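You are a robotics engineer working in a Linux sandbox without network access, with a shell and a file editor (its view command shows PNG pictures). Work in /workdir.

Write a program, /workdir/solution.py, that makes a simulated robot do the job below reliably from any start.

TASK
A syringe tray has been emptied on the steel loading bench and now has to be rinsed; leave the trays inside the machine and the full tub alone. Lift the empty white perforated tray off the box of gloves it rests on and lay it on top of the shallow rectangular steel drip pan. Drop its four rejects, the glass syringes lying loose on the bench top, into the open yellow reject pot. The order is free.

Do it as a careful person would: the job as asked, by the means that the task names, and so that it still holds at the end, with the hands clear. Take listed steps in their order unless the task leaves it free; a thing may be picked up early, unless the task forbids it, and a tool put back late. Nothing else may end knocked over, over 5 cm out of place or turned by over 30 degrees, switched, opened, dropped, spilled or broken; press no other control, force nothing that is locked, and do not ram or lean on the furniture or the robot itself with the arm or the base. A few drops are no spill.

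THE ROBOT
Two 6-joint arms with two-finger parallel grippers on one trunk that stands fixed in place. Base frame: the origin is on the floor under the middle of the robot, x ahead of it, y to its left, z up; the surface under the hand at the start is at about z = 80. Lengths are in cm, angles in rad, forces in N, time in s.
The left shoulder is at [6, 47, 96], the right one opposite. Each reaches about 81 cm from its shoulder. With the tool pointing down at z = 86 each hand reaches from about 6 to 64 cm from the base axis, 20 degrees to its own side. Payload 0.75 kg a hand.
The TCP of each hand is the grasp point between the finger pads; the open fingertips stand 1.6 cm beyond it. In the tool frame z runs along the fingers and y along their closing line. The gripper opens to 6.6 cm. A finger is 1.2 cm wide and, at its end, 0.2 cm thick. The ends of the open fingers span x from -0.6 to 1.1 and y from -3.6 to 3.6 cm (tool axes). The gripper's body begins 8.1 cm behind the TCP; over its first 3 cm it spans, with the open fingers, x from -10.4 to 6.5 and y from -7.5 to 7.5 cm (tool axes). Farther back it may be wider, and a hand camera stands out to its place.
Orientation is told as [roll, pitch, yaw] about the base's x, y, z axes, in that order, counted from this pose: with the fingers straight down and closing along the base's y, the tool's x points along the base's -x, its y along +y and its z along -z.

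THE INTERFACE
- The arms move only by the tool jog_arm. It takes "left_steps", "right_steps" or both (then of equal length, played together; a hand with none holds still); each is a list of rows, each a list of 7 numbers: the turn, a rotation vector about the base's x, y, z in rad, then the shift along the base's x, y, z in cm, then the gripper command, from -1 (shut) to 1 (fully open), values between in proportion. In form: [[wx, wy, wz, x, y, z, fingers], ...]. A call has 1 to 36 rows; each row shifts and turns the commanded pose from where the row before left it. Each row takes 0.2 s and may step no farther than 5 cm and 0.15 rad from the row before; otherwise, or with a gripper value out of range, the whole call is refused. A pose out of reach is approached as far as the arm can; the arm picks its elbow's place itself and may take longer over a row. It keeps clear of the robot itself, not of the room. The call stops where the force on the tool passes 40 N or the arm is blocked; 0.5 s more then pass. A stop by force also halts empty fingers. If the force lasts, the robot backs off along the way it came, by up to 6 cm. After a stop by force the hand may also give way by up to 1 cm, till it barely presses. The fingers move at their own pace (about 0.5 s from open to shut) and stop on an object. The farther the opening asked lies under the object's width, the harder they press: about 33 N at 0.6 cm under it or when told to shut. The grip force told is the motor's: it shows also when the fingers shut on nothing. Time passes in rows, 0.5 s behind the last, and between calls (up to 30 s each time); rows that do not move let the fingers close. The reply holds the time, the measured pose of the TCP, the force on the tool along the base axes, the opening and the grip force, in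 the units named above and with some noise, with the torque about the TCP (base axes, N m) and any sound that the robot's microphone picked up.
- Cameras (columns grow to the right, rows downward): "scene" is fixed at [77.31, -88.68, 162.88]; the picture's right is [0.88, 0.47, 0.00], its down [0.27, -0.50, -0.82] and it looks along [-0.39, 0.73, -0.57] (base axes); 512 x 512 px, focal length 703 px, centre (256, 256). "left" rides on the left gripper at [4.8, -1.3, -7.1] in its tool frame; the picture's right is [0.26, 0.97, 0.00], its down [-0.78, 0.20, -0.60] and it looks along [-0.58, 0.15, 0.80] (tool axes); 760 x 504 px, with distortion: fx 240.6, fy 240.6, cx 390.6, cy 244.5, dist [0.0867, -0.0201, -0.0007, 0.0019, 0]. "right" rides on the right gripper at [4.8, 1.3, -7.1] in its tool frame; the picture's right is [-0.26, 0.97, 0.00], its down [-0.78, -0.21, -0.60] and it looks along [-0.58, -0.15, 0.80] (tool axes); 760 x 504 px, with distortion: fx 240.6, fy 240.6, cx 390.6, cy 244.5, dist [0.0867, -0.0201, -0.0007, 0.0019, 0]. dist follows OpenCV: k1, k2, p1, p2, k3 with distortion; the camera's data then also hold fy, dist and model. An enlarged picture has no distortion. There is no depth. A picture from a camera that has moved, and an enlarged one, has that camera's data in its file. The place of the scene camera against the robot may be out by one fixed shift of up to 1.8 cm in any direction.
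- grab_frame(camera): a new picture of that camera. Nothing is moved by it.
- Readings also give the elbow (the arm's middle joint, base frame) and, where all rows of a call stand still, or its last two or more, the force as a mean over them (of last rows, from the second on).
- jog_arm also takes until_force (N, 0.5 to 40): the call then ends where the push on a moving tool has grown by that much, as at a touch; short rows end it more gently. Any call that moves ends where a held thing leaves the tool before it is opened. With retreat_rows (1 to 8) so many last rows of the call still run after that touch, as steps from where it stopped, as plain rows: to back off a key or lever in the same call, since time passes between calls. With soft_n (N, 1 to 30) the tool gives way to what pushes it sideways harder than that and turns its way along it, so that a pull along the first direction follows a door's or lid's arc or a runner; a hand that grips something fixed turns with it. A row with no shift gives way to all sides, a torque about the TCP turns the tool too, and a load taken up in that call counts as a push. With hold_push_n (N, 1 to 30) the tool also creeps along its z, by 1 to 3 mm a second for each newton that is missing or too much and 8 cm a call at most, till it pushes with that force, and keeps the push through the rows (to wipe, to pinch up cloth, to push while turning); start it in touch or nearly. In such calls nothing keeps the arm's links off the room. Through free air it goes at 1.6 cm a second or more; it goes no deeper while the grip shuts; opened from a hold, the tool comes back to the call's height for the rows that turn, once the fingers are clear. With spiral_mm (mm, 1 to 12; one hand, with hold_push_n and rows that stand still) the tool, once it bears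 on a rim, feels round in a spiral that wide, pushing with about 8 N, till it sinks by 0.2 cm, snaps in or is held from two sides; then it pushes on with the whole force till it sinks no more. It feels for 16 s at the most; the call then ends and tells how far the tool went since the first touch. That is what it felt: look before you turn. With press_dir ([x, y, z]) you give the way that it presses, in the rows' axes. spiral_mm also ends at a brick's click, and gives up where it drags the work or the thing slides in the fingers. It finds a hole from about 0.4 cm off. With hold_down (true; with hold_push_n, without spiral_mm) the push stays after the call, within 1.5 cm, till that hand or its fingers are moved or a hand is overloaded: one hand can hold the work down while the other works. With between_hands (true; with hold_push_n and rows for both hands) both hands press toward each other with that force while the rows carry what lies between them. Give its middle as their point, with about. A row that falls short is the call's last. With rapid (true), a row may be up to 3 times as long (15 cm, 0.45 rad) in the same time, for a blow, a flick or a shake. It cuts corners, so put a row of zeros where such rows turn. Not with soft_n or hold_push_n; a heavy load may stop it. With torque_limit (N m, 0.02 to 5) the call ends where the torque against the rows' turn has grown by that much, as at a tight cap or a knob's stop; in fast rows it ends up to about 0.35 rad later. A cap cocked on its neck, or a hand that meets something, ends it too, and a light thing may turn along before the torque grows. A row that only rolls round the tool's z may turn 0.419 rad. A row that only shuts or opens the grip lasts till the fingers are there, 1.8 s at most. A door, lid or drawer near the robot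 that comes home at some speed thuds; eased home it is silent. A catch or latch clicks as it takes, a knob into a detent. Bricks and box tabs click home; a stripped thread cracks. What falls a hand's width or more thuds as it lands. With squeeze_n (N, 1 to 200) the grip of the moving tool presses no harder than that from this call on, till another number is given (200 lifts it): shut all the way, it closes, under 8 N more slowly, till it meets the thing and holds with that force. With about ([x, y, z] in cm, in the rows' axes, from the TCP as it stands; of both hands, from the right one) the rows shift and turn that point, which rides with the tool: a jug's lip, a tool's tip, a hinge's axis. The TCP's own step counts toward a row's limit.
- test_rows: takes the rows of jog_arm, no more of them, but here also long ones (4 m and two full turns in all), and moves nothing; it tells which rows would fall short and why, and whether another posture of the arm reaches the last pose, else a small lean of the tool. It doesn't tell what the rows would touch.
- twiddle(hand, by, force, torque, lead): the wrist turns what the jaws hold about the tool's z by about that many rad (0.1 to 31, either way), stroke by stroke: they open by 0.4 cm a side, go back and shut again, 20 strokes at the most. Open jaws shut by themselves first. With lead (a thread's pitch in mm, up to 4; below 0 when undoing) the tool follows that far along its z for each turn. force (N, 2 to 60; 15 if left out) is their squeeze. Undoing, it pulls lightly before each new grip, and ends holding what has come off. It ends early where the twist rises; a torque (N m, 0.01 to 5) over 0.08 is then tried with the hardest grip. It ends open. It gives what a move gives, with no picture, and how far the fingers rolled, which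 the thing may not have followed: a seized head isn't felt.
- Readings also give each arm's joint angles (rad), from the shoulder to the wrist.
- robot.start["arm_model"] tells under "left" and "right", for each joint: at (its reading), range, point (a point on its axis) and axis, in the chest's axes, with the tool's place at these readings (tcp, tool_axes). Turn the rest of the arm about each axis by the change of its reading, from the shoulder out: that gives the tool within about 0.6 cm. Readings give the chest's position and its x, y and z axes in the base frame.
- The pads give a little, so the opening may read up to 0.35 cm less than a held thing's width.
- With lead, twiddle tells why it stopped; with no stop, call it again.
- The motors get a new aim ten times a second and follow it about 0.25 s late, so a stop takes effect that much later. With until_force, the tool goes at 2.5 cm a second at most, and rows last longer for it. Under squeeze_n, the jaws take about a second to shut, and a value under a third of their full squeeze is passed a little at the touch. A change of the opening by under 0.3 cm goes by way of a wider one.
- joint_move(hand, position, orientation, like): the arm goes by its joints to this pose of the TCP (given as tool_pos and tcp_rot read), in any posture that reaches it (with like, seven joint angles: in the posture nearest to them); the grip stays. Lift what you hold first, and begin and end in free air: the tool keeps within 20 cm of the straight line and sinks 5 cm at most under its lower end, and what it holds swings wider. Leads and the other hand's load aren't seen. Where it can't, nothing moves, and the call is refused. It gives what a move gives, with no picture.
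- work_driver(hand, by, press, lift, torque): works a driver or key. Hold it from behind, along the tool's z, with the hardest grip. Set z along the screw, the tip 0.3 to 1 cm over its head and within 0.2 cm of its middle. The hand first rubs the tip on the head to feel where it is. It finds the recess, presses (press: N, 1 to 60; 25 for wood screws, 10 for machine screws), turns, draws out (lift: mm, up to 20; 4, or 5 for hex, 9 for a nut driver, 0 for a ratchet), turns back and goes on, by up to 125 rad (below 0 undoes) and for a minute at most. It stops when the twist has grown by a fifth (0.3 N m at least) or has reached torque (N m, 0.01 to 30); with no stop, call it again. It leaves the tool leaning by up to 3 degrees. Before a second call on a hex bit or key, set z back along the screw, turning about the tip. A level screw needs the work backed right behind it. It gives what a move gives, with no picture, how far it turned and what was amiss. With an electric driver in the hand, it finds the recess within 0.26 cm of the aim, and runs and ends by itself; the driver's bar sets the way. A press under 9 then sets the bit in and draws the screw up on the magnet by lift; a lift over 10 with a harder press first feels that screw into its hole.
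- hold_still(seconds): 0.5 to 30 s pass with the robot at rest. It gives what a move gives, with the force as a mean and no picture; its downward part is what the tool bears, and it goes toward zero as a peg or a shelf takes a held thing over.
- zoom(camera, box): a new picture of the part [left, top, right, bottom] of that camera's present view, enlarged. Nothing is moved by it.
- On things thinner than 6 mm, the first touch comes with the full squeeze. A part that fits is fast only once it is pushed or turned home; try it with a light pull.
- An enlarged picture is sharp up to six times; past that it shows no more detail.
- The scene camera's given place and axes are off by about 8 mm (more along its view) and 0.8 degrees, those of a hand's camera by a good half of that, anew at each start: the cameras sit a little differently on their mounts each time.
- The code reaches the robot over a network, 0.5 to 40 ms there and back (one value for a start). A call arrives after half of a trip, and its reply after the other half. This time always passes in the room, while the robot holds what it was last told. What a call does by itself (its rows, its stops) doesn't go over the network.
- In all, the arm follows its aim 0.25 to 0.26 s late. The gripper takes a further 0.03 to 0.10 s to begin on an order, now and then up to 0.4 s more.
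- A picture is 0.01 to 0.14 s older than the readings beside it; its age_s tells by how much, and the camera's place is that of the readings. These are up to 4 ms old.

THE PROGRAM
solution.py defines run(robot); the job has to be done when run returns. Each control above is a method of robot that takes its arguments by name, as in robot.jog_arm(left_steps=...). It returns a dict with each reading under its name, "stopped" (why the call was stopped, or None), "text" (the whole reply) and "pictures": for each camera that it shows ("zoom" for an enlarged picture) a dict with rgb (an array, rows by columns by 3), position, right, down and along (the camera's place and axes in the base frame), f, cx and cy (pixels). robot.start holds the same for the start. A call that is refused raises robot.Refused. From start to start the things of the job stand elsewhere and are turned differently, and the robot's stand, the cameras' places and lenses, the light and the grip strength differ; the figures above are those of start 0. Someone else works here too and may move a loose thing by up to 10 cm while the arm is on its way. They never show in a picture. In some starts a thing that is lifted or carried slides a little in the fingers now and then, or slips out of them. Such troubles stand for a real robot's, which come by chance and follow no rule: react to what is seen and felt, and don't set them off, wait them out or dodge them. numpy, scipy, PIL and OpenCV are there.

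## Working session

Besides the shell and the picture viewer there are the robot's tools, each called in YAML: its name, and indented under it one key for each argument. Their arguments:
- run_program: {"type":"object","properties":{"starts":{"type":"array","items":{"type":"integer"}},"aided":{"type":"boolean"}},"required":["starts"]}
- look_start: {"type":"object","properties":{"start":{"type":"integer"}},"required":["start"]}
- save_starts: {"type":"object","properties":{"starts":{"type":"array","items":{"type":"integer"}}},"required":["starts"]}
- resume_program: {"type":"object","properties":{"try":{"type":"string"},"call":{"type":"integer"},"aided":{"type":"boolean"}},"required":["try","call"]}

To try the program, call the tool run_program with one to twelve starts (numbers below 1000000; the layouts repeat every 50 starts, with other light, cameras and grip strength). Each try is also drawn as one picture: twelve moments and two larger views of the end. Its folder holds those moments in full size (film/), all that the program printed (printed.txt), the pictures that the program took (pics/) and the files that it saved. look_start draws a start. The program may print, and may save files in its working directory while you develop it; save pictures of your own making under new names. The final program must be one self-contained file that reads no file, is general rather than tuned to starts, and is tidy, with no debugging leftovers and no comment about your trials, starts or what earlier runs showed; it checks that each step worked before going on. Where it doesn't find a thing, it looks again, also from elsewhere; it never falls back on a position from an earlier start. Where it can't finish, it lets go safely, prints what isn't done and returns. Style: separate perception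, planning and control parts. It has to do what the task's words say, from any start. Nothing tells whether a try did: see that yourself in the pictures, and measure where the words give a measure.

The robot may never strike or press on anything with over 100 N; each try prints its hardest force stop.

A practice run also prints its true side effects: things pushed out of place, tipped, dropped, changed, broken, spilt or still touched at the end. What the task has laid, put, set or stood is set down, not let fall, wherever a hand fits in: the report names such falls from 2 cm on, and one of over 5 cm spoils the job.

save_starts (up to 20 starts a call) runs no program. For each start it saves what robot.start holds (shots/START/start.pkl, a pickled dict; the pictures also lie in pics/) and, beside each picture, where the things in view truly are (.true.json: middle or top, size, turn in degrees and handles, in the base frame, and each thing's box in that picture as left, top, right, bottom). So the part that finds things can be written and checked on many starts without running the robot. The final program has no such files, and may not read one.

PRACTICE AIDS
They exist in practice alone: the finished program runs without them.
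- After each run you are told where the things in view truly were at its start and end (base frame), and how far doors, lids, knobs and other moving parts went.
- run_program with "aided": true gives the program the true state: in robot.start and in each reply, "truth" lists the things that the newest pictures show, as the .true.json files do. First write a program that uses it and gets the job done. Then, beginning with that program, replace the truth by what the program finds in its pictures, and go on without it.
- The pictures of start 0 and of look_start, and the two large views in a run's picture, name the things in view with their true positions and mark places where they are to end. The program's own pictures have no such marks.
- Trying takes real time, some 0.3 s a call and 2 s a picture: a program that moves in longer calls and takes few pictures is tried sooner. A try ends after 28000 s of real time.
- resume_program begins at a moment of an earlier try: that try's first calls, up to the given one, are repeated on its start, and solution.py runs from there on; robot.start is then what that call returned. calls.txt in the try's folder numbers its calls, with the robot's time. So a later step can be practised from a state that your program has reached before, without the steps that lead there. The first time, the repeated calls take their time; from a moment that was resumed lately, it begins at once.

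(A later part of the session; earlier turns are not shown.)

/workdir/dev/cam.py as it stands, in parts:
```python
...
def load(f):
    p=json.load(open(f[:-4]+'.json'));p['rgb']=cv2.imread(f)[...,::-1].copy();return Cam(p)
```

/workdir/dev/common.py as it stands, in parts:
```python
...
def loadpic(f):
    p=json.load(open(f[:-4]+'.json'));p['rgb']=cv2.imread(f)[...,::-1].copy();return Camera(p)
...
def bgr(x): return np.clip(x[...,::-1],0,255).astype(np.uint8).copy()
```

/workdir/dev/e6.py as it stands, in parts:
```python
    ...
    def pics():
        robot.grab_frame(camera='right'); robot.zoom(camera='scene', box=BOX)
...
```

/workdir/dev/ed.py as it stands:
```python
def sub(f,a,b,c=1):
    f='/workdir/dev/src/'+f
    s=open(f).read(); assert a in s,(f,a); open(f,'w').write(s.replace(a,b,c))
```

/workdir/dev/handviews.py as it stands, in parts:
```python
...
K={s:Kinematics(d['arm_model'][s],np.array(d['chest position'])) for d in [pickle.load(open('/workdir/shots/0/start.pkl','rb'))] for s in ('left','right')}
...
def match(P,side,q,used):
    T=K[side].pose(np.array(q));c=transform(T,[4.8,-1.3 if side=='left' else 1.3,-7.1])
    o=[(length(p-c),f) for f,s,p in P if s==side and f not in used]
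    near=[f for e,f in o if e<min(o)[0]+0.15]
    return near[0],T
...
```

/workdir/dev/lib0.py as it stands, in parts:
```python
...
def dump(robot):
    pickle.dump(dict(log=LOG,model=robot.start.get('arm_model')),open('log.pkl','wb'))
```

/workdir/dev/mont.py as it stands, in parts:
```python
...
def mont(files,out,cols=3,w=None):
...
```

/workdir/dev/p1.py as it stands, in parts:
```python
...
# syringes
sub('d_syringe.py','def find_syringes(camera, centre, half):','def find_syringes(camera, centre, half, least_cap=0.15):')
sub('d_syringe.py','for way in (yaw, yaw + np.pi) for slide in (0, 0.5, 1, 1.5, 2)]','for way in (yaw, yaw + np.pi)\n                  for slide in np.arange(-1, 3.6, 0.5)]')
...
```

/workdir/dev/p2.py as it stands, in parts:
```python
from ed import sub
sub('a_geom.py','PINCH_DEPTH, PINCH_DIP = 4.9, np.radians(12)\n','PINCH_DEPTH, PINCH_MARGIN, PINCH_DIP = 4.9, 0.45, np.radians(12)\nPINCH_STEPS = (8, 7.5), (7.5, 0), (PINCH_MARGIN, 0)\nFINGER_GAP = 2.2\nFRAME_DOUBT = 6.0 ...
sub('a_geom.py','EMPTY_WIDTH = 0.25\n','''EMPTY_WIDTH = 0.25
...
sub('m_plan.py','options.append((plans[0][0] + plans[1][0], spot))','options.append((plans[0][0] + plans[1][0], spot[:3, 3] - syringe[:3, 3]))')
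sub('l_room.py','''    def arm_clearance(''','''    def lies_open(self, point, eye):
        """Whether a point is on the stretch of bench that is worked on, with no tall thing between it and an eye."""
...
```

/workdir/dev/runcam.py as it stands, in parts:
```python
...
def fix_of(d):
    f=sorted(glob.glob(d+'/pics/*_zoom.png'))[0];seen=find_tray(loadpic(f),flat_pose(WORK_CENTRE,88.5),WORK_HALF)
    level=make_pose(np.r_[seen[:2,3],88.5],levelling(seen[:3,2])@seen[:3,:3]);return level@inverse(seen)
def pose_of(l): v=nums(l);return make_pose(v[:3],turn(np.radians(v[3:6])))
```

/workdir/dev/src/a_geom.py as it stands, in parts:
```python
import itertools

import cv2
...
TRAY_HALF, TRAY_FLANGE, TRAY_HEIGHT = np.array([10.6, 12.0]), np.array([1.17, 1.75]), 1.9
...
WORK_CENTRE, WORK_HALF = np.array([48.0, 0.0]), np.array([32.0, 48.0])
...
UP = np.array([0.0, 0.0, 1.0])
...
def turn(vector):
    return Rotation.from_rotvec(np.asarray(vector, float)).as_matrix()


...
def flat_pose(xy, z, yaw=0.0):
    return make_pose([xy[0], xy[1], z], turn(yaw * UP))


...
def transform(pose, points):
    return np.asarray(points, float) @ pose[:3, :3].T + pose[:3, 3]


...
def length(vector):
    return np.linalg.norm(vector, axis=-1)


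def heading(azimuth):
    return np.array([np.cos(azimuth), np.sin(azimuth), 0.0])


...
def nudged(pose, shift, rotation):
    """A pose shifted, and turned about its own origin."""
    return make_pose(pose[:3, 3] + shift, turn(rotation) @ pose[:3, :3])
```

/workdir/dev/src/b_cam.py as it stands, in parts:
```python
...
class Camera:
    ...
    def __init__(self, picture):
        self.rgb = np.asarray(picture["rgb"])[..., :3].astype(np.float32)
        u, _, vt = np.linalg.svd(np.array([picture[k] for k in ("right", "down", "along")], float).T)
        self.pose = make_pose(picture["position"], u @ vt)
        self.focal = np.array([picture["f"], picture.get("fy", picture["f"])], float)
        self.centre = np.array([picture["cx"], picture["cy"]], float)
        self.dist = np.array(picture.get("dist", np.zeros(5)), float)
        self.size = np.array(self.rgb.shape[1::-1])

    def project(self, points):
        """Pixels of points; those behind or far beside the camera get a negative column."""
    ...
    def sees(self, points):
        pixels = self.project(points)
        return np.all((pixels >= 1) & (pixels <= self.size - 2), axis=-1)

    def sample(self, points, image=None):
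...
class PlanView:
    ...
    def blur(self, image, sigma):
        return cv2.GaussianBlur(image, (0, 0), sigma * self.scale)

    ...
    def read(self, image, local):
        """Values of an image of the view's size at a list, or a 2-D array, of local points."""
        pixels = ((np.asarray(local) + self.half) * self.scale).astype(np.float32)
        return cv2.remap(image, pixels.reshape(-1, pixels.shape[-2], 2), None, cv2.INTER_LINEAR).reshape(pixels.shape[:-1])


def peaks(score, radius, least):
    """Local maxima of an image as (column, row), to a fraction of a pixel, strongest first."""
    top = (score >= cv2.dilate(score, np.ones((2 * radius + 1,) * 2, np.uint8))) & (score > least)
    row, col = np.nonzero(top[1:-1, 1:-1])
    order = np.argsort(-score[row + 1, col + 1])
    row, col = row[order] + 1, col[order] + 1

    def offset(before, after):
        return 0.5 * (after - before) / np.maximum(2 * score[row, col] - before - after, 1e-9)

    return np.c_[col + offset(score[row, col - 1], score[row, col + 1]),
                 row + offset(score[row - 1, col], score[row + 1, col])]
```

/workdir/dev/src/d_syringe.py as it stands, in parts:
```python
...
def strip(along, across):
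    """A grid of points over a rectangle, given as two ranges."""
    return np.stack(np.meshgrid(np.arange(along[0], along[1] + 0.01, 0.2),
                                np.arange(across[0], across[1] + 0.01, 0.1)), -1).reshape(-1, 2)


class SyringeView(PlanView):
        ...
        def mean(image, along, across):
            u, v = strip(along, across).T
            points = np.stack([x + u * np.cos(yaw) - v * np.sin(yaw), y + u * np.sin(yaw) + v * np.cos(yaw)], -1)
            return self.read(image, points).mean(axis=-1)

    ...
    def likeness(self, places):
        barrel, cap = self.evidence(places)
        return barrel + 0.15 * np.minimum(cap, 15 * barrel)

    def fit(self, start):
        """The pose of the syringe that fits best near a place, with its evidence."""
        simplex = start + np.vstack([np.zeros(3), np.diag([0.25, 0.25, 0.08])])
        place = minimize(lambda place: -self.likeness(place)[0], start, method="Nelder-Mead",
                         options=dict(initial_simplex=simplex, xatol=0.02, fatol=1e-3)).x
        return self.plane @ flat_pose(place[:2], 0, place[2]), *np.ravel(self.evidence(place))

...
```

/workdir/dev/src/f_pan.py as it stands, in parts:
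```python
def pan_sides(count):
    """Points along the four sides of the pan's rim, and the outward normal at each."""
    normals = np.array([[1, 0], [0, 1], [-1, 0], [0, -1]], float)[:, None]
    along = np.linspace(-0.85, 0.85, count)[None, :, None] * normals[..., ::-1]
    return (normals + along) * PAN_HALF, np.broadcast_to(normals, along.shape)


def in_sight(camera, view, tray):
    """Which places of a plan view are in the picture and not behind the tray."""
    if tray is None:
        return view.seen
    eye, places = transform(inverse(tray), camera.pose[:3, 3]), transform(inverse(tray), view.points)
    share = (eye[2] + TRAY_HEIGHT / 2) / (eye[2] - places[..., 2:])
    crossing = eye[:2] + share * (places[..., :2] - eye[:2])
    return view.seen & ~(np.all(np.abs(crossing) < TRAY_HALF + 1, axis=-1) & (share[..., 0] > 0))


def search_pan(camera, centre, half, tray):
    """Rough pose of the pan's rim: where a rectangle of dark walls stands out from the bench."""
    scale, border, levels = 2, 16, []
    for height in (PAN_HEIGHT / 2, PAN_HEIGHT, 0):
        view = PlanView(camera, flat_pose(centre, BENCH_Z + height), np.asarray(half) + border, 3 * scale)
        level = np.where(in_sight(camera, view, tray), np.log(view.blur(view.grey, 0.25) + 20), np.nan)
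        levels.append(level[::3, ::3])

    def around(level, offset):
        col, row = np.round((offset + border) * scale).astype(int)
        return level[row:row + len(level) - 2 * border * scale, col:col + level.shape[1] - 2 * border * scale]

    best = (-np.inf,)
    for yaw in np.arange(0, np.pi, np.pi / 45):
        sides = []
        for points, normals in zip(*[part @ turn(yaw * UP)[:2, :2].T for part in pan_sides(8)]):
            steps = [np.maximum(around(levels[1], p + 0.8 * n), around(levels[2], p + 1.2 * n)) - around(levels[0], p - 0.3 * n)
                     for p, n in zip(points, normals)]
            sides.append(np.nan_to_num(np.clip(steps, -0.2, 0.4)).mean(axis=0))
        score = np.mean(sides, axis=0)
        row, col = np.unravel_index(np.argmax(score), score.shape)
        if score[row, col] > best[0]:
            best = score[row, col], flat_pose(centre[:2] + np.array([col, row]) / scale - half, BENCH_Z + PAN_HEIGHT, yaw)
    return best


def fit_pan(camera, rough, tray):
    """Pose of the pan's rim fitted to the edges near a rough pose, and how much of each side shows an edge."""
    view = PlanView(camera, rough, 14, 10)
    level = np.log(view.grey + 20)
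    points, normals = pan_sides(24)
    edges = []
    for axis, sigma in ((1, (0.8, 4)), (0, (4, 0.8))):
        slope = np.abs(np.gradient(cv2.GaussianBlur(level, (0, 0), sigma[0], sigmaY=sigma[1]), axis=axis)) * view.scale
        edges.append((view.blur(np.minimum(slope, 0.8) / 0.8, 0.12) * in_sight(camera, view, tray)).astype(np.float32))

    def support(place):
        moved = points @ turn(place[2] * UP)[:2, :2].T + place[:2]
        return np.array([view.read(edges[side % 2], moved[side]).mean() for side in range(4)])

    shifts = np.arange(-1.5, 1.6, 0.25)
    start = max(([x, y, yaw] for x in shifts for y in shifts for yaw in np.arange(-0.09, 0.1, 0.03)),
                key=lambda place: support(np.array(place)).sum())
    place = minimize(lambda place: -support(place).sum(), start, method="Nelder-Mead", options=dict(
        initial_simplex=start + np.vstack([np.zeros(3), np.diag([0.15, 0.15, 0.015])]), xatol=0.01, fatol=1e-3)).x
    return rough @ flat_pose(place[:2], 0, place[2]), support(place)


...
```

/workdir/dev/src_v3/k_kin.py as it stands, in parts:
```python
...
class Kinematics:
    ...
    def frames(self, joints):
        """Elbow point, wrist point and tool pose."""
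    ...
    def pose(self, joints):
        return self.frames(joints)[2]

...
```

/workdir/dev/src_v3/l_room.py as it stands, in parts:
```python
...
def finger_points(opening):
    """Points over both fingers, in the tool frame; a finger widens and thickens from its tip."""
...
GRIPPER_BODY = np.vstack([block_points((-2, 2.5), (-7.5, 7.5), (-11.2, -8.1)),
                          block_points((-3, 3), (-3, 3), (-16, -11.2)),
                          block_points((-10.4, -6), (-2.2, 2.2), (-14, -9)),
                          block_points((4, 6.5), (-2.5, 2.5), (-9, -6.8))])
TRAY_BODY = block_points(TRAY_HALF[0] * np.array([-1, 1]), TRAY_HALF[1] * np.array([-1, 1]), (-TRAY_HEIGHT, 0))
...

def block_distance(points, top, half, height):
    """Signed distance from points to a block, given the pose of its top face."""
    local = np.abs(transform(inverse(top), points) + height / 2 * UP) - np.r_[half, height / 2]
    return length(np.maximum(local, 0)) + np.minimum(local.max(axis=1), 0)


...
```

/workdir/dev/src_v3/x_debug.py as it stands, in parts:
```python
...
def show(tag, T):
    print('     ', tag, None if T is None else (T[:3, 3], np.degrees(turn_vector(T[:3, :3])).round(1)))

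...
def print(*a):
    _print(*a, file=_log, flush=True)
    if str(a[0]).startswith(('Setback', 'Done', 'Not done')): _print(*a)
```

```bash
cd /workdir/dev; grep -n -E "pan|rest|tip|Setback|final" ../runs/019_start2005/log.txt | cut -c1-200; grep -n -i -E "pan|tray" ../runs/019_start2005/printed.txt | cut -c1-250 | head; cat > t30.py <<'E'
import glob,re,numpy as np
def nums(l): return [float(x) for x in re.findall(r'-?\d+\.?\d*(?:e-?\d+)?',l)]
R=[]
for d in sorted(glob.glob('/workdir/runs/01[89]_start*')):
    L=open(d+'/log.txt').read().split('\n');s=None;side=None;first=False;ss=None
    for l in L:
        m=re.match(r'   ([lr]) t=',l)
        if m: side=m.group(1)
        if 'pot in survey' in l and 'None' not in l: s=np.array(nums(l)[:2]);ss=side
        if l.startswith('      pot (') : p=np.array(nums(l)[:2])
        if l.startswith('   drop'): first=True
        if 'pot in hand' in l and first and 'None' not in l:
            first=False
            if s is not None: R.append((d.split('start')[1],ss,side,*(s-p),*(np.array(nums(l)[:2])-p)))
seen=set()
for r in R:
    if r[0] not in seen: seen.add(r[0]);print(r[:3],np.round(r[3:],1))
A=np.array([r[3:] for r in R if r[1]==r[2]]);print(np.sqrt((A[:,2:]**2).mean(0)),np.sqrt(((A[:,2:]-A[:,:2])**2).mean(0)))
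E
python3 t30.py
```

```text
3:      pan None
6:      pan (array([ 52.73, -18.75,  82.8 ]), array([ 0.,  0., 96.]))
135:      pan (array([ 52.73, -18.76,  82.8 ]), array([ 0.,  0., 96.]))
150:      tip [1.   0.14 0.  ] 0.564440767013137
158:      tip [-0.39 -0.31 -0.02] -0.02851745570830543
161:      err [-0.93 -1.53 -0.66] [ 3.53  2.5  -4.66] tip [-0.36 -0.27  0.03]
164:      err [-0.78 -1.52 -0.81] [ 4.    2.33 -4.24] tip [-0.37 -0.27 -0.  ]
167:      err [-1.09 -1.35 -0.25] [ 3.51  0.76 -3.99] tip [-0.39 -0.3  -0.02]
180:      tip [1.07 0.61 0.05] 1.1647188447696413
186:      tip [-0.02 -0.1   0.  ] -0.0857897003086289
191:      err [-0.4   0.85 -0.24] [-0.12  2.21  2.02] tip [-0.01 -0.09  0.  ]
192:      rest (array([ 52.73, -18.76,  84.7 ]), array([ 0.,  0., 28.]))
195:      err [-0.32  0.86 -0.51] [-1.96  3.79  1.44] tip None
196:      pan shows [-0.91  0.21] [0.22 0.88 0.72 0.  ]
199:      err [-0.39  0.88 -0.23] [-0.01  2.24  2.  ] tip [-0.01 -0.1   0.  ]
200:      pan aside (array([ 49.62, -15.98,  82.8 ]), array([  0. ,   0. , 164.1]))
201:Setback: things have been moved
203:      err [-0.48  0.91 -0.24] [-0.06  2.3   1.99] tip [ 0.02 -0.06  0.  ]
204:      rest (array([ 48.84, -17.38,  84.7 ]), array([ 0.,  0., 12.]))
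207:      err [-0.36  0.88 -0.44] [-0.89  3.5   1.73] tip [ 0.05 -0.11  0.01]
208:      pan shows [ 0.89 -1.67] [0.45 0.5  0.   0.  ]
211:      err [-0.39  0.87 -0.24] [-0.1   2.26  2.1 ] tip [-0.02 -0.1   0.  ]
212:      pan aside (array([ 52.27, -17.94,  82.8 ]), array([  0. ,   0. , 101.6]))
213:Setback: things have been moved
215:      err [-0.38  0.91 -0.2 ] [-0.04  2.25  2.11] tip [-0.01 -0.1   0.  ]
216:      rest (array([ 52.27, -17.94,  84.7 ]), array([ 0.,  0., 36.]))
219:      err [-0.49  0.61 -0.5 ] [-2.69  3.89  4.17] tip [ 0.79  3.11 -0.68]
220:      pan shows [ 0.53 -0.36] [0.   0.92 0.71 0.  ]
224:      err [-0.57  0.67 -0.44] [-2.33  3.86  4.53] tip [ 2.29  1.6  -0.3 ]
227:      err [-0.63  0.67 -0.33] [-2.15  4.01  4.55] tip [ 0.3   0.11 -0.03]
230:      err [-0.62  0.66 -0.32] [-2.12  3.97  4.59] tip [ 1.03  0.27 -0.08]
241:      final tray (array([ 52.08, -17.76,  84.75]), array([-0.1,  0. , 36. ]))
('1022', 'r', 'r') [ 0.9 -0.5  0.4 -1.4]
('1024', 'r', 'r') [ 0.   0.5  1.8 -0.4]
('1026', 'r', 'r') [-0.8  1.2  0.2  0.6]
('1027', 'r', 'r') [1.5 1.6 0.3 1.1]
('1029', 'r', 'r') [-0.1  1.8  0.3 -0.1]
('1031', 'r', 'r') [-1.4 -3.   0.5 -0.4]
('1032', 'r', 'l') [-1.5 -2.3 -2.5 -1.7]
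('33', 'r', 'r') [3.3 2.6 2.1 2.1]
('35', 'r', 'r') [ 1.3 -3.2  0.4 -3.5]
('6', 'r', 'r') [ 1.3 -1.8  2.8 -0.1]
('2000', 'r', 'r') [ 1.2 -2.6  1.4 -1.2]
('2001', 'r', 'r') [ 0.2  1.9 -0.7  0.4]
('2002', 'r', 'r') [-0.1 -1.2  0.2 -0.3]
('2004', 'r', 'l') [-2.1 -0.7 -2.4 -0.7]
('2005', 'r', 'r') [-0.8  0.5  0.4  1.2]
('2007', 'r', 'r') [ 0.6  0.2  1.2 -1.4]
('36', 'r', 'r') [1.2 0.2 1.3 0. ]
('37', 'r', 'r') [-2.3  0.1 -1.   0.3]
('39', 'r', 'r') [-0.8  1.1  0.6 -0.6]
[1.175336   1.26098992] [1.17583075 1.23521015]
```

```bash
cd /workdir/dev; cat mont.py; ls ../runs/019_start2005/pics/*scene.png | tail -12; sed -n 190,222p ../runs/019_start2005/log.txt | cut -c1-170
```

```text
import sys,cv2,numpy as np
def mont(files,out,cols=3,w=None):
    ims=[cv2.imread(f) if isinstance(f,str) else f for f in files]
    if w: ims=[cv2.resize(i,(w,int(i.shape[0]*w/i.shape[1])),interpolation=cv2.INTER_AREA) for i in ims]
    H=max(i.shape[0] for i in ims);W=max(i.shape[1] for i in ims)
    rows=(len(ims)+cols-1)//cols
    o=np.zeros((rows*H,cols*W,3),np.uint8)
    for k,i in enumerate(ims):
        o[k//cols*H:k//cols*H+i.shape[0],k%cols*W:k%cols*W+i.shape[1]]=i
        if isinstance(files[k],str): cv2.putText(o,files[k].split('/')[-1][:-4],(k%cols*W+3,k//cols*H+14),0,.5,(0,255,0),1)
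    cv2.imwrite(out,o)
if __name__=='__main__':
    mont(sys.argv[3:],'/workdir/dev/m.png',int(sys.argv[1]),int(sys.argv[2]) or None)
../runs/019_start2005/pics/149_scene.png
../runs/019_start2005/pics/151_scene.png
../runs/019_start2005/pics/152_scene.png
../runs/019_start2005/pics/157_scene.png
../runs/019_start2005/pics/184_scene.png
../runs/019_start2005/pics/206_scene.png
../runs/019_start2005/pics/209_scene.png
../runs/019_start2005/pics/213_scene.png
../runs/019_start2005/pics/216_scene.png
../runs/019_start2005/pics/220_scene.png
../runs/019_start2005/pics/221_scene.png
../runs/019_start2005/pics/239_scene.png
      scene tray (array([ 49.33,   0.29, 105.69]), array([-1.9, -1.4,  0.2]))
      err [-0.4   0.85 -0.24] [-0.12  2.21  2.02] tip [-0.01 -0.09  0.  ]
      rest (array([ 52.73, -18.76,  84.7 ]), array([ 0.,  0., 28.]))
   r t=273.9 n=28  p=[ 49.87 -31.41 100.02] w=1.66 gf=32.8 F=[-14.   3.   0.] q=[-0.09  0.35  1.92 -1.57 -1.34  2.44] 
      scene tray (array([ 52.5 , -18.25,  97.99]), array([-9. ,  7.1, 27.8]))
      err [-0.32  0.86 -0.51] [-1.96  3.79  1.44] tip None
      pan shows [-0.91  0.21] [0.22 0.88 0.72 0.  ]
   r t=280.6 n=27  p=[ 42.55 -10.3  104.41] w=1.66 gf=33.1 F=[12.  9. -8.] q=[ 0.77  0.15  2.19 -0.05 -0.79  1.55] 
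      scene tray (array([ 50.59,   0.1 , 105.07]), array([-1.3, -1.1, -0.2]))
      err [-0.39  0.88 -0.23] [-0.01  2.24  2.  ] tip [-0.01 -0.1   0.  ]
      pan aside (array([ 49.62, -15.98,  82.8 ]), array([  0. ,   0. , 164.1]))
Setback: things have been moved
      scene tray (array([ 50.5 ,   0.12, 105.05]), array([-1.4, -1. , -0.2]))
      err [-0.48  0.91 -0.24] [-0.06  2.3   1.99] tip [ 0.02 -0.06  0.  ]
      rest (array([ 48.84, -17.38,  84.7 ]), array([ 0.,  0., 12.]))
   r t=288.9 n=21  p=[ 43.19 -28.91 100.4 ] w=1.66 gf=33.3 F=[12.  4. -6.] q=[ 0.04  0.04  2.38 -1.2  -1.08  2.22] 
      scene tray (array([ 49.01, -16.97,  98.5 ]), array([-8.1,  7.4, 12.2]))
      err [-0.36  0.88 -0.44] [-0.89  3.5   1.73] tip [ 0.05 -0.11  0.01]
      pan shows [ 0.89 -1.67] [0.45 0.5  0.   0.  ]
   r t=294.4 n=21  p=[ 41.62 -10.86 105.81] w=1.65 gf=32.4 F=[ -9. -10.  -1.] q=[ 0.78  0.09  2.22 -0.03 -0.79  1.54] 
      scene tray (array([ 49.68,  -0.51, 106.67]), array([-0.5, -1.6, -0.4]))
      err [-0.39  0.87 -0.24] [-0.1   2.26  2.1 ] tip [-0.02 -0.1   0.  ]
      pan aside (array([ 52.27, -17.94,  82.8 ]), array([  0. ,   0. , 101.6]))
Setback: things have been moved
      scene tray (array([ 49.69,  -0.47, 106.72]), array([-0.4, -1.6, -0.4]))
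      err [-0.38  0.91 -0.2 ] [-0.04  2.25  2.11] tip [-0.01 -0.1   0.  ]
      rest (array([ 52.27, -17.94,  84.7 ]), array([ 0.,  0., 36.]))
   r t=303.0 n=29  p=[ 51.41 -30.46  99.52] w=1.65 gf=32.7 F=[-17.   2.   0.] q=[-0.07  0.46  1.73 -1.66 -1.44  2.5 ] 
      scene tray (array([ 51.45, -17.23,  97.37]), array([-10.1,   6.7,  38.8]))
      err [-0.49  0.61 -0.5 ] [-2.69  3.89  4.17] tip [ 0.79  3.11 -0.68]
      pan shows [ 0.53 -0.36] [0.   0.92 0.71 0.  ]
      pot (array([29.22,  7.85, 91.7 ]), array([0., 0., 0.]))
   r t=305.5 n=8  p=[ 51.74 -30.61  93.02] w=1.65 gf=33.2 F=[ 6. -1.  3.] q=[-0.07  0.6   1.78 -1.59 -1.41  2.26] 
```

```bash
cd /workdir/dev; P=../runs/019_start2005/pics; python3 mont.py 3 500 $P/000_scene.png $P/206_scene.png $P/209_scene.png $P/213_scene.png $P/216_scene.png $P/220_scene.png
```

```text
(no output)
```

View /workdir/dev/m.png

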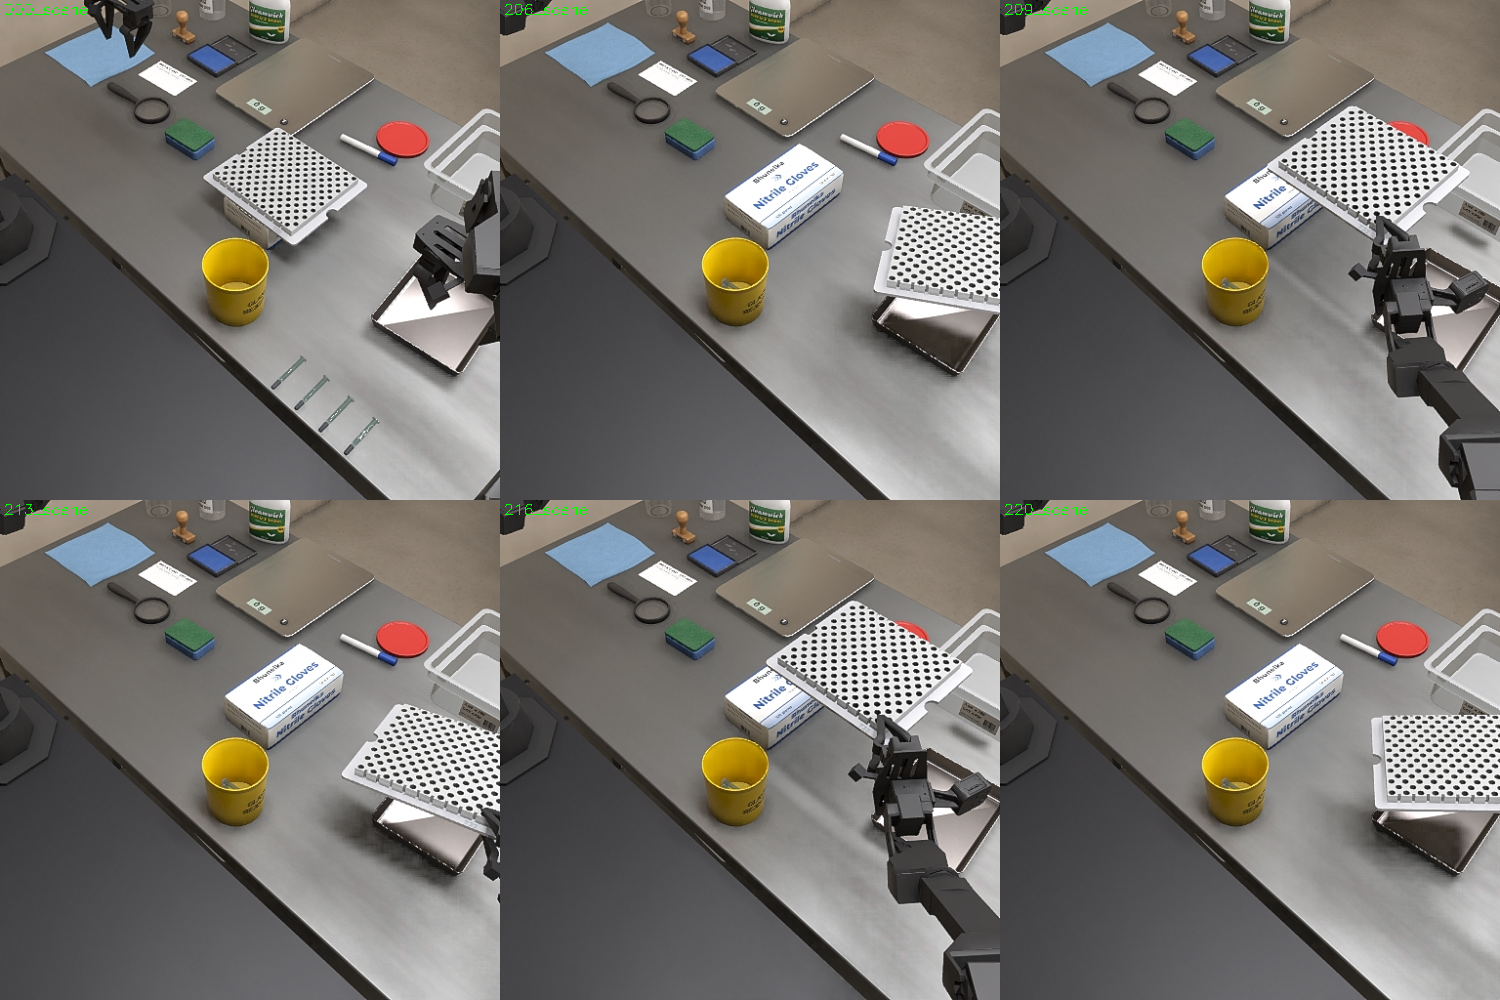

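```bash
cd /workdir/dev; cp -r src src_v4; cat runcam.py common.py; sed -n 200,222p ../runs/019_start2005/calls.txt | cut -c1-120; cat t29.py | head -40
```

```text
from handviews import *
def fix_of(d):
    f=sorted(glob.glob(d+'/pics/*_zoom.png'))[0];seen=find_tray(loadpic(f),flat_pose(WORK_CENTRE,88.5),WORK_HALF)
    level=make_pose(np.r_[seen[:2,3],88.5],levelling(seen[:3,2])@seen[:3,:3]);return level@inverse(seen)
def pose_of(l): v=nums(l);return make_pose(v[:3],turn(np.radians(v[3:6])))
import pickle,json,time,sys,glob,os
for n in sorted(glob.glob('/workdir/dev/src/[a-w]_*.py')): exec(compile(open(n).read(),n,'exec'))
from mont import mont
np.set_printoptions(precision=2,suppress=True,linewidth=170)
def truth(s,cams=('scene','right','left')):
    th={}
    for c in cams:
        for t in json.load(open(f'/workdir/shots/{s}/pics/000_{c}.true.json'))['things']: th[(t['name'],tuple(t['centre']))]=t
    return list(th.values())
def thing(T,name): return [t for t in T if name in t['name']]
def loadpic(f):
    p=json.load(open(f[:-4]+'.json'));p['rgb']=cv2.imread(f)[...,::-1].copy();return Camera(p)
def scene(s):
    f=f'/workdir/dev/cache/{s}.pkl'
    if os.path.exists(f): 
        p,pose,th=pickle.load(open(f,'rb'));c=Camera(p);c.pose=pose;return c,th
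    d=pickle.load(open(f'/workdir/shots/{s}/start.pkl','rb'));th=truth(s);c=Camera(d['pictures']['scene'])
    Tt=flat_pose(thing(th,'empty syringe tray')[0]['centre'],88.5);c.pose=Tt@inverse(find_tray(c,Tt))@c.pose
    os.makedirs('/workdir/dev/cache',exist_ok=True);pickle.dump((d['pictures']['scene'],c.pose,th),open(f,'wb'))
    return c,th
def bgr(x): return np.clip(x[...,::-1],0,255).astype(np.uint8).copy()
200 307.2 s zoom
201 308.5 s jog_arm
202 308.5 s zoom
203 310.6 s jog_arm
204 312.5 s jog_arm
205 314.4 s jog_arm
206 315.9 s jog_arm
207 315.9 s grab_frame
208 315.9 s zoom
209 319.8 s jog_arm
210 321.3 s jog_arm
211 329.1 s jog_arm
212 330.6 s jog_arm
213 330.6 s grab_frame
214 331.2 s zoom
from common import *
import common,io,contextlib
common.print=lambda *a:None
from handviews import K
def lay(s):
    th=truth(s)
    def P(n,z):
        t=thing(th,n)[0];return flat_pose(t['centre'],z,np.radians(t.get('turn',0)))
    c,_=scene(s);tray=P('empty syringe tray',88.5);tray=find_tray(c,tray)
    f=f'cache/L{s}.pkl'
    if os.path.exists(f): return Layout(*pickle.load(open(f,'rb'))),c,th
    a=(tray,shifted(tray,-1.9*UP),find_pan(c,WORK_CENTRE,WORK_HALF-8,tray),find_pot(c));pickle.dump(a,open(f,'wb'))
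    return Layout(*a),c,th
if __name__=='__main__':
  for s in range(40):
    L,c,th=lay(s)
    if L.pot is None: L.pot=flat_pose(thing(th,'reject pot')[0]['centre'],91.7)
    if L.pan is None: print(s,'no pan');continue
    p=plan_tray_pick(K,L,{'left':0,'right':0})
    S=flat_pose([26,-10],SYRINGE_Z,np.pi);held=inverse(syringe_grasp(S,(np.pi,0,0,0)))@S
    o=[]
    for side in ('right','left'):
        d=plan_drop(K[side],L,held)
        o.append(None if d is None else (round(d[0],1),round(np.degrees(d[1][1])),float(d[1][2]),round(min(j[2] for j in K[side].trace(drop_poses(L.pot,held,d[1]),WRIST_DOWN)),2)))
    print(s,L.pot[:2,3].round(),p[0],p[3],round(np.degrees(np.arcsin(-p[2][2][2,2]))),str(o).replace('np.float64',''),[t[1,3] for t in aside_poses(K['right'],'right',L.pan,c.pose[:3,3])].__repr__().replace('np.float64','').replace('.0',''))
```

```bash
cd /workdir/dev; cat > t31.py <<'E'
from runcam import *
import re
def cases(pat):
    for d in sorted(glob.glob('/workdir/runs/'+pat)):
        L=open(d+'/log.txt').read().split('\n');pics=sorted(glob.glob(d+'/pics/*_scene.png'));st={};ev=[]
        for l in L:
            m=re.match(r'   ([lr]) t=.*q=\[(.*?)\]',l)
            if m: st[m.group(1)]=np.array(nums(m.group(2)));st['side']=m.group(1)
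            if l.startswith('      scene tray (') : st['tray']=pose_of(l)
            if l.startswith('      err'): st['err']=np.array(nums(l)[:6])
            if re.match(r'      (pot \(|pot None|tray |pan )',l): ev.append((l.strip(),dict(st)))
            if l.startswith('      pan (') and 'tray' not in st: st['pan']=pose_of(l)
        fix=None
        for (l,s),f in list(zip(ev[::-1],pics[::-1]))[::-1]:
            if l.startswith(('pan shows','pan aside')):
                if fix is None: fix=fix_of(d)
                yield d,f,l,s,fix
if __name__=='__main__':
    pickle.dump(list(cases('01[89]_start*')),open('P.pkl','wb'))
    for c in pickle.load(open('P.pkl','rb')): print(c[1][14:],c[2])
E
python3 t31.py
```

```text
018_start1022/pics/189_scene.png pan shows [-0.12  0.08] [0.17 0.   0.4  0.97]
018_start1024/pics/199_scene.png pan shows [-0.11  1.19] [0.67 0.86 0.28 0.  ]
018_start1024/pics/202_scene.png pan aside (array([52.12, -8.88, 82.8 ]), array([0. , 0. , 5.4]))
018_start1025/pics/197_scene.png pan shows [0.31 0.69] [0.11 0.   0.68 0.83]
018_start1025/pics/200_scene.png pan aside (array([ 57.64, -16.85,  82.8 ]), array([  0. ,   0. , 137.4]))
018_start1026/pics/188_scene.png pan shows [-0.03 -0.06] [0.87 0.77 0.08 0.  ]
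018_start1027/pics/194_scene.png pan shows [-0.06  0.21] [0.   0.   0.44 0.9 ]
018_start1029/pics/199_scene.png pan shows [-0.31  0.08] [0.75 0.   0.14 0.91]
018_start1031/pics/173_scene.png pan shows [ 0.01 -0.02] [0.93 0.53 0.43 0.49]
018_start1032/pics/213_scene.png pan shows [-0.07  0.05] [0.39 0.49 0.89 0.58]
018_start33/pics/195_scene.png pan shows [-0.14  0.05] [0.84 0.12 0.   0.76]
018_start34/pics/190_scene.png pan shows [-0.44 -0.27] [0.   0.   0.46 0.81]
018_start35/pics/215_scene.png pan shows [-0.21 -0.07] [0.   0.02 0.79 0.79]
018_start6/pics/179_scene.png pan shows [0. 0.] [0.9  0.93 0.52 0.27]
019_start2000/pics/199_scene.png pan shows [-0.   -0.11] [0.92 0.   0.   0.95]
019_start2001/pics/189_scene.png pan shows [-0.13 -0.11] [0.31 0.   0.06 0.96]
019_start2002/pics/188_scene.png pan shows [-0.09  0.06] [0.   0.4  0.72 0.35]
019_start2003/pics/181_scene.png pan shows [0. 0.] [0.92 0.61 0.4  0.95]
019_start2004/pics/225_scene.png pan shows [-0.1  -0.02] [0.92 0.67 0.   0.07]
019_start2005/pics/206_scene.png pan shows [-0.91  0.21] [0.22 0.88 0.72 0.  ]
019_start2005/pics/209_scene.png pan aside (array([ 49.62, -15.98,  82.8 ]), array([  0. ,   0. , 164.1]))
019_start2005/pics/213_scene.png pan shows [ 0.89 -1.67] [0.45 0.5  0.   0.  ]
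019_start2005/pics/216_scene.png pan aside (array([ 52.27, -17.94,  82.8 ]), array([  0. ,   0. , 101.6]))
019_start2005/pics/220_scene.png pan shows [ 0.53 -0.36] [0.   0.92 0.71 0.  ]
019_start2007/pics/197_scene.png pan shows [-0.14 -0.01] [0.17 0.   0.5  0.93]
019_start2008/pics/170_scene.png pan shows [0. 0.] [0.97 0.9  0.72 0.65]
019_start36/pics/190_scene.png pan shows [0.41 1.6 ] [0.8  0.48 0.03 0.74]
019_start36/pics/193_scene.png pan aside (array([ 48.1 , -15.48,  82.8 ]), array([ 0. ,  0. , 65.5]))
019_start37/pics/193_scene.png pan shows [-0.19  0.04] [0.39 0.   0.27 1.  ]
019_start38/pics/211_scene.png pan shows [1.25 0.32] [0.06 0.   0.41 0.79]
019_start38/pics/214_scene.png pan aside (array([ 49.26, -12.16,  82.8 ]), array([ 0. ,  0. , 37.5]))
019_start39/pics/227_scene.png pan shows [-0.  0.] [0.21 0.   0.18 0.58]
019_start39/pics/230_scene.png pan aside (array([44.61, -9.86, 82.8 ]), array([ 0. ,  0. , 45.3]))
```

```bash
cd /workdir/dev; cat > /tmp/e.py <<'E'
from ed import sub
sub('a_geom.py','import itertools\n','import copy\nimport itertools\n')
sub('b_cam.py','''        self.size = np.array(self.rgb.shape[1::-1])
''','''        self.size = np.array(self.rgb.shape[1::-1])
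        self.in_view = np.pad(np.ones(self.size[::-1] - 2, np.uint8), 1)
''')
sub('b_cam.py','''        pixels = self.project(points)
        return np.all((pixels >= 1) & (pixels <= self.size - 2), axis=-1)
''','''        pixels = np.clip(self.project(points), 0, self.size - 1).astype(int)
        return self.in_view[pixels[..., 1], pixels[..., 0]] > 0

    def behind(self, balls):
        """The same picture, in which nothing counts as seen where balls (x, y, z, radius) stand in front."""
        camera = copy.copy(self)
        camera.in_view = self.in_view.copy()
        radii = balls[:, 3] * self.focal[0] / length(balls[:, :3] - self.pose[:3, 3])
        for (col, row), radius in zip(self.project(balls[:, :3]), radii):
            cv2.circle(camera.in_view, (int(col), int(row)), int(radius), 0, -1)
        return camera
''')
s=open('src/f_pan.py').read()
a=s.index('def in_sight');b=s.index('def search_pan')
s=s[:a]+s[b:]
s=s.replace('def search_pan(camera, centre, half, tray):','def search_pan(camera, centre, half):').replace('np.where(in_sight(camera, view, tray), np.log','np.where(view.seen, np.log')
a=s.index('def fit_pan')
s=s[:a]+'''class RimView(PlanView):
    """A plan view at the height of the pan's rim that tells how well a place (x, y, yaw) fits the edges in it."""

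    def __init__(self, camera, rim):
        super().__init__(camera, rim, 14, 10)
        self.edges = []
        for axis, sigmas in ((1, (0.8, 4)), (0, (4, 0.8))):
            level = cv2.GaussianBlur(np.log(self.grey + 20), (0, 0), sigmas[0], sigmaY=sigmas[1])
            slope = np.abs(np.gradient(level, axis=axis)) * self.scale
            self.edges.append((self.blur(np.minimum(slope, 0.8) / 0.8, 0.12) * self.seen).astype(np.float32))

    def support(self, place):
        """How much of each side of the rim shows an edge."""
        sides = pan_sides(24)[0] @ turn(place[2] * UP)[:2, :2].T + place[:2]
        return np.array([self.read(self.edges[number % 2], side).mean() for number, side in enumerate(sides)])

    def best_within(self, shift, yaw):
        shifts, yaws = np.arange(-shift, shift + 0.1, 0.25), np.arange(-yaw, yaw + 0.01, 0.03)
        return max(np.array(list(itertools.product(shifts, shifts, yaws))), key=lambda place: self.support(place).sum())


def find_pan(camera, centre, half):
    """Pose of the pan's rim (y along its length) within a rectangle of bench; None unless three sides show."""
    contrast, rough = search_pan(camera, centre, half)
    if contrast < 0.18:
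        return None
    view = RimView(camera, rough)
    place = climb(lambda place: view.support(place).sum(), view.best_within(1.5, 0.09), [0.15, 0.15, 0.015])
    support = view.support(place)
    print('      pan fit', round(contrast, 2), support)  #dbg
    return rough @ flat_pose(place[:2], 0, place[2]) if np.sort(support)[1] > 0.3 and support.mean() > 0.45 else None


def pan_shows(camera, pan):
    """Whether a long and a short side of the pan show at a known pose."""
    view = RimView(camera, pan)
    support = view.support(view.best_within(0.25, 0))
    print('      pan shows', support)  #dbg
    return min(support[::2].max(), support[1::2].max()) > 0.3


'''
open('src/f_pan.py','w').write(s)
sub('b_cam.py','''def peaks(score''','''def climb(score, start, steps):
    """The place near a start where a score is highest; steps are the sizes of the first moves."""
    simplex = start + np.vstack([np.zeros(len(steps)), np.diag(steps)])
    return minimize(lambda place: -score(place), start, method="Nelder-Mead",
                    options=dict(initial_simplex=simplex, xatol=0.015, fatol=1e-3)).x


def peaks(score''')
sub('d_syringe.py','''        simplex = start + np.vstack([np.zeros(3), np.diag([0.25, 0.25, 0.08])])
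        place = minimize(lambda place: -self.likeness(place)[0], start, method="Nelder-Mead",
                         options=dict(initial_simplex=simplex, xatol=0.02, fatol=1e-3)).x
''','''        place = climb(lambda place: self.likeness(place)[0], start, [0.25, 0.25, 0.08])
''')
sub('l_room.py','''def block_distance(''','''def balls(points, radius):
    return np.c_[points, np.full(len(points), radius)]


def tray_balls(tray):
    """Balls that cover the tray."""
    return np.zeros((0, 4)) if tray is None else balls(transform(tray, TRAY_BODY[TRAY_BODY[:, 2] == 0] - UP), 1.8)


def arm_balls(kinematics, joints, shift=np.zeros(3)):
    """Balls that cover an arm, which lies at a shift from where its joints put it."""
    elbow, wrist, tool = kinematics.frames(joints)
    links = np.linspace([kinematics.shoulder, elbow, wrist], [elbow, wrist, transform(tool, -12 * UP)], 12).reshape(-1, 3)
    hand = transform(tool, np.vstack([GRIPPER_BODY, finger_points(TRAY_HEIGHT)]))
    return np.vstack([balls(links + shift, 5), balls(hand + shift, 1.8)])


def block_distance(''')
E
python3 /tmp/e.py; cat > t32.py <<'E'
from runcam import *
import common
common.print=lambda *a:None
ims=[];rng=np.random.default_rng(0);fp=[]
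for d,f,l,s,fix in pickle.load(open('P.pkl','rb')):
    c=loadpic(f);c.pose=fix@c.pose;k=K['right' if s['side']=='r' else 'left']
    c2=c.behind(np.vstack([tray_balls(s['tray']),arm_balls(k,s[s['side']],s['err'][:3])]))
    if 'shows' in l:
        v=RimView(c2,s['pan']);sup=v.support(v.best_within(.25,0));o=[]
        for i in range(60):
            p=nudged(s['pan'],heading(rng.uniform(0,7))*rng.uniform(3,10),UP*rng.normal()*.2*(i%2));v=RimView(c2,p);u=v.support(v.best_within(.25,0));o.append(min(u[::2].max(),u[1::2].max()))
        print(f[14:],sup,round(min(sup[::2].max(),sup[1::2].max()),2),np.sort(o)[-4:])
    else:
        p=find_pan(c2,WORK_CENTRE,WORK_HALF-8);print(f[14:],'aside',None if p is None else (p-s['pan'])[:2,3])
        im=bgr(c.rgb);im[c2.in_view==0,2]=255;ims.append(im)
mont(ims,'m.png',4,380)
E
python3 t32.py
```

```text
Traceback (most recent call last):
  File "/tmp/e.py", line 1, in <module>
    from ed import sub
ModuleNotFoundError: No module named 'ed'
Traceback (most recent call last):
  File "/workdir/dev/t32.py", line 7, in <module>
    c2=c.behind(np.vstack([tray_balls(s['tray']),arm_balls(k,s[s['side']],s['err'][:3])]))
       ^^^^^^^^
AttributeError: 'Camera' object has no attribute 'behind'
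```

View /workdir/dev/m.png

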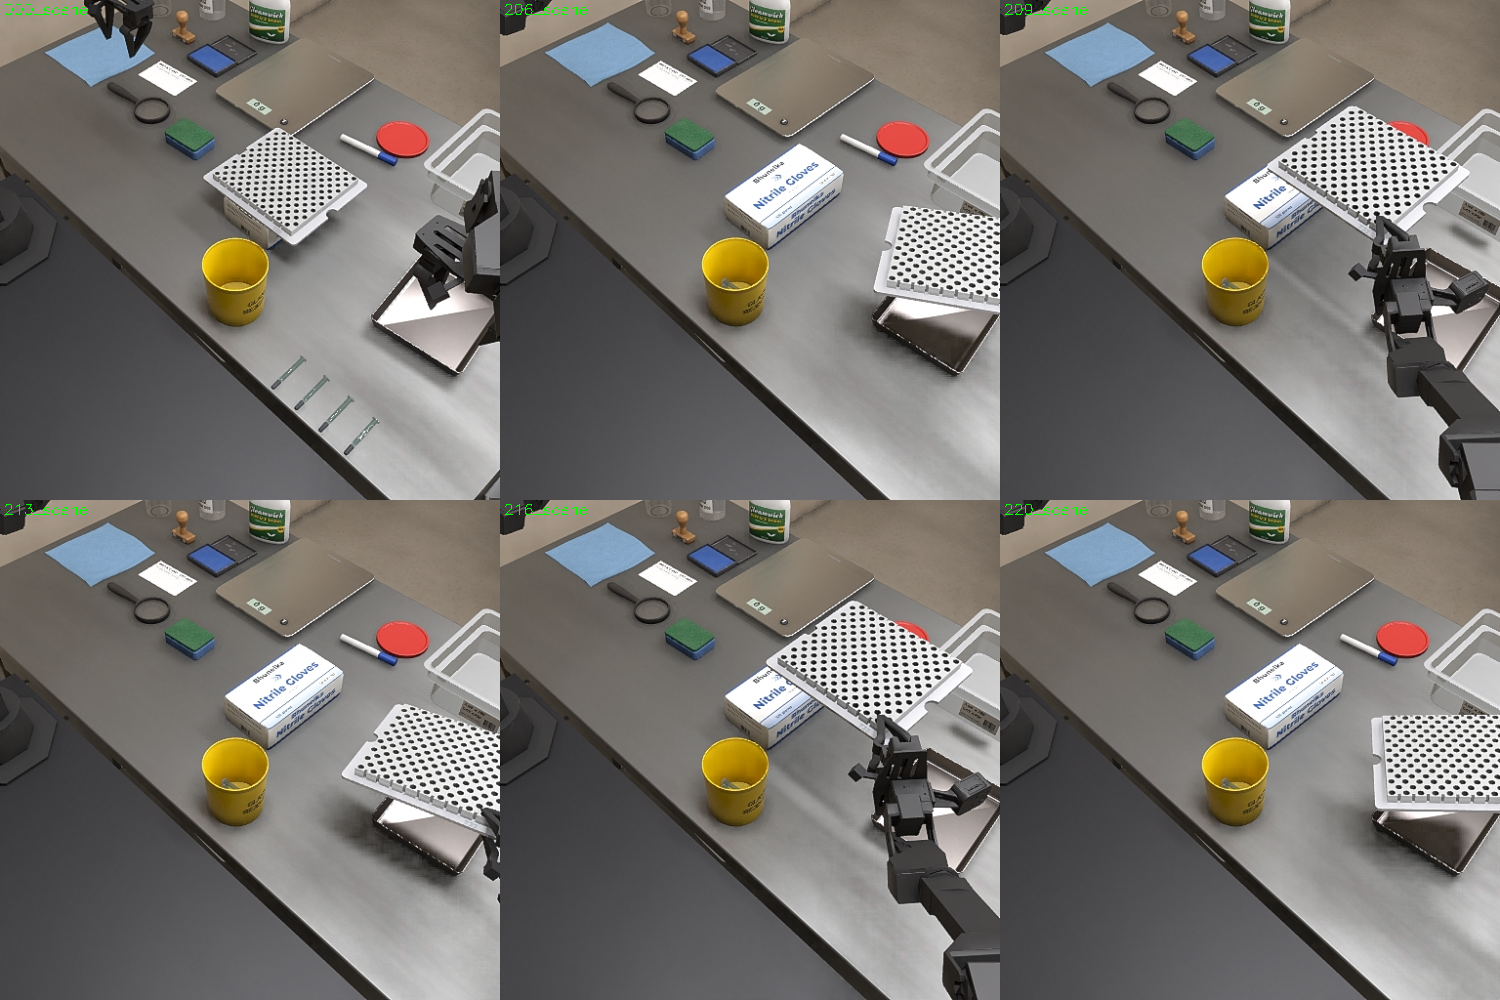

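```bash
cd /workdir/dev; PYTHONPATH=. python3 /tmp/e.py && python3 t32.py
```

```text
018_start1022/pics/189_scene.png [0.1  0.   0.3  0.87] 0.3 [0.11 0.12 0.13 0.24]
018_start1024/pics/199_scene.png [0.56 0.89 0.16 0.  ] 0.56 [0.13 0.15 0.23 0.47]
018_start1024/pics/202_scene.png aside [-0.07 -0.04]
018_start1025/pics/197_scene.png [0.04 0.   0.62 0.61] 0.61 [0.18 0.18 0.19 0.2 ]
018_start1025/pics/200_scene.png aside [ 0.06 -0.01]
018_start1026/pics/188_scene.png [0.74 0.59 0.   0.  ] 0.59 [0.16 0.17 0.17 0.26]
018_start1027/pics/194_scene.png [0.   0.   0.35 0.88] 0.35 [0.06 0.06 0.08 0.09]
018_start1029/pics/199_scene.png [0.57 0.   0.12 0.92] 0.57 [0.35 0.4  0.5  0.56]
018_start1031/pics/173_scene.png [0.91 0.53 0.27 0.31] 0.53 [0.29 0.32 0.39 0.4 ]
018_start1032/pics/213_scene.png [0.26 0.42 0.88 0.52] 0.52 [0.19 0.25 0.3  0.46]
018_start33/pics/195_scene.png [0.59 0.16 0.   0.5 ] 0.5 [0.13 0.13 0.13 0.13]
018_start34/pics/190_scene.png [0.   0.   0.42 0.66] 0.42 [0.09 0.1  0.11 0.12]
018_start35/pics/215_scene.png [0.   0.   0.6  0.65] 0.6 [0.1  0.11 0.13 0.14]
018_start6/pics/179_scene.png [0.9  0.93 0.45 0.19] 0.9 [0.21 0.22 0.22 0.44]
019_start2000/pics/199_scene.png [0.89 0.   0.   0.85] 0.85 [0.15 0.17 0.22 0.24]
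019_start2001/pics/189_scene.png [0.25 0.   0.02 0.95] 0.25 [0.13 0.14 0.16 0.16]
019_start2002/pics/188_scene.png [0.   0.36 0.58 0.32] 0.36 [0.08 0.08 0.11 0.11]
019_start2003/pics/181_scene.png [0.92 0.46 0.28 0.96] 0.92 [0.21 0.28 0.37 0.43]
019_start2004/pics/225_scene.png [0.86 0.56 0.   0.  ] 0.56 [0.21 0.32 0.35 0.38]
019_start2005/pics/206_scene.png [0.08 0.88 0.6  0.  ] 0.6 [0.24 0.29 0.29 0.31]
019_start2005/pics/209_scene.png aside None
019_start2005/pics/213_scene.png [0.16 0.85 0.   0.  ] 0.16 [0.13 0.14 0.16 0.17]
019_start2005/pics/216_scene.png aside None
019_start2005/pics/220_scene.png [0.   0.87 0.6  0.  ] 0.6 [0.14 0.16 0.16 0.25]
019_start2007/pics/197_scene.png [0.07 0.   0.45 0.9 ] 0.45 [0.1  0.11 0.11 0.13]
019_start2008/pics/170_scene.png [0.97 0.9  0.56 0.44] 0.9 [0.15 0.16 0.2  0.76]
019_start36/pics/190_scene.png [0.64 0.35 0.14 0.66] 0.64 [0.2  0.25 0.29 0.31]
019_start36/pics/193_scene.png aside [-0.17  0.05]
019_start37/pics/193_scene.png [0.32 0.   0.24 0.98] 0.32 [0.2  0.23 0.26 0.31]
019_start38/pics/211_scene.png [0.02 0.   0.22 0.73] 0.22 [0.1  0.12 0.13 0.2 ]
019_start38/pics/214_scene.png aside [ 0.01 -0.02]
019_start39/pics/227_scene.png [0.17 0.   0.15 0.38] 0.17 [0.09 0.09 0.1  0.11]
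019_start39/pics/230_scene.png aside [-0.02 -0.01]
```

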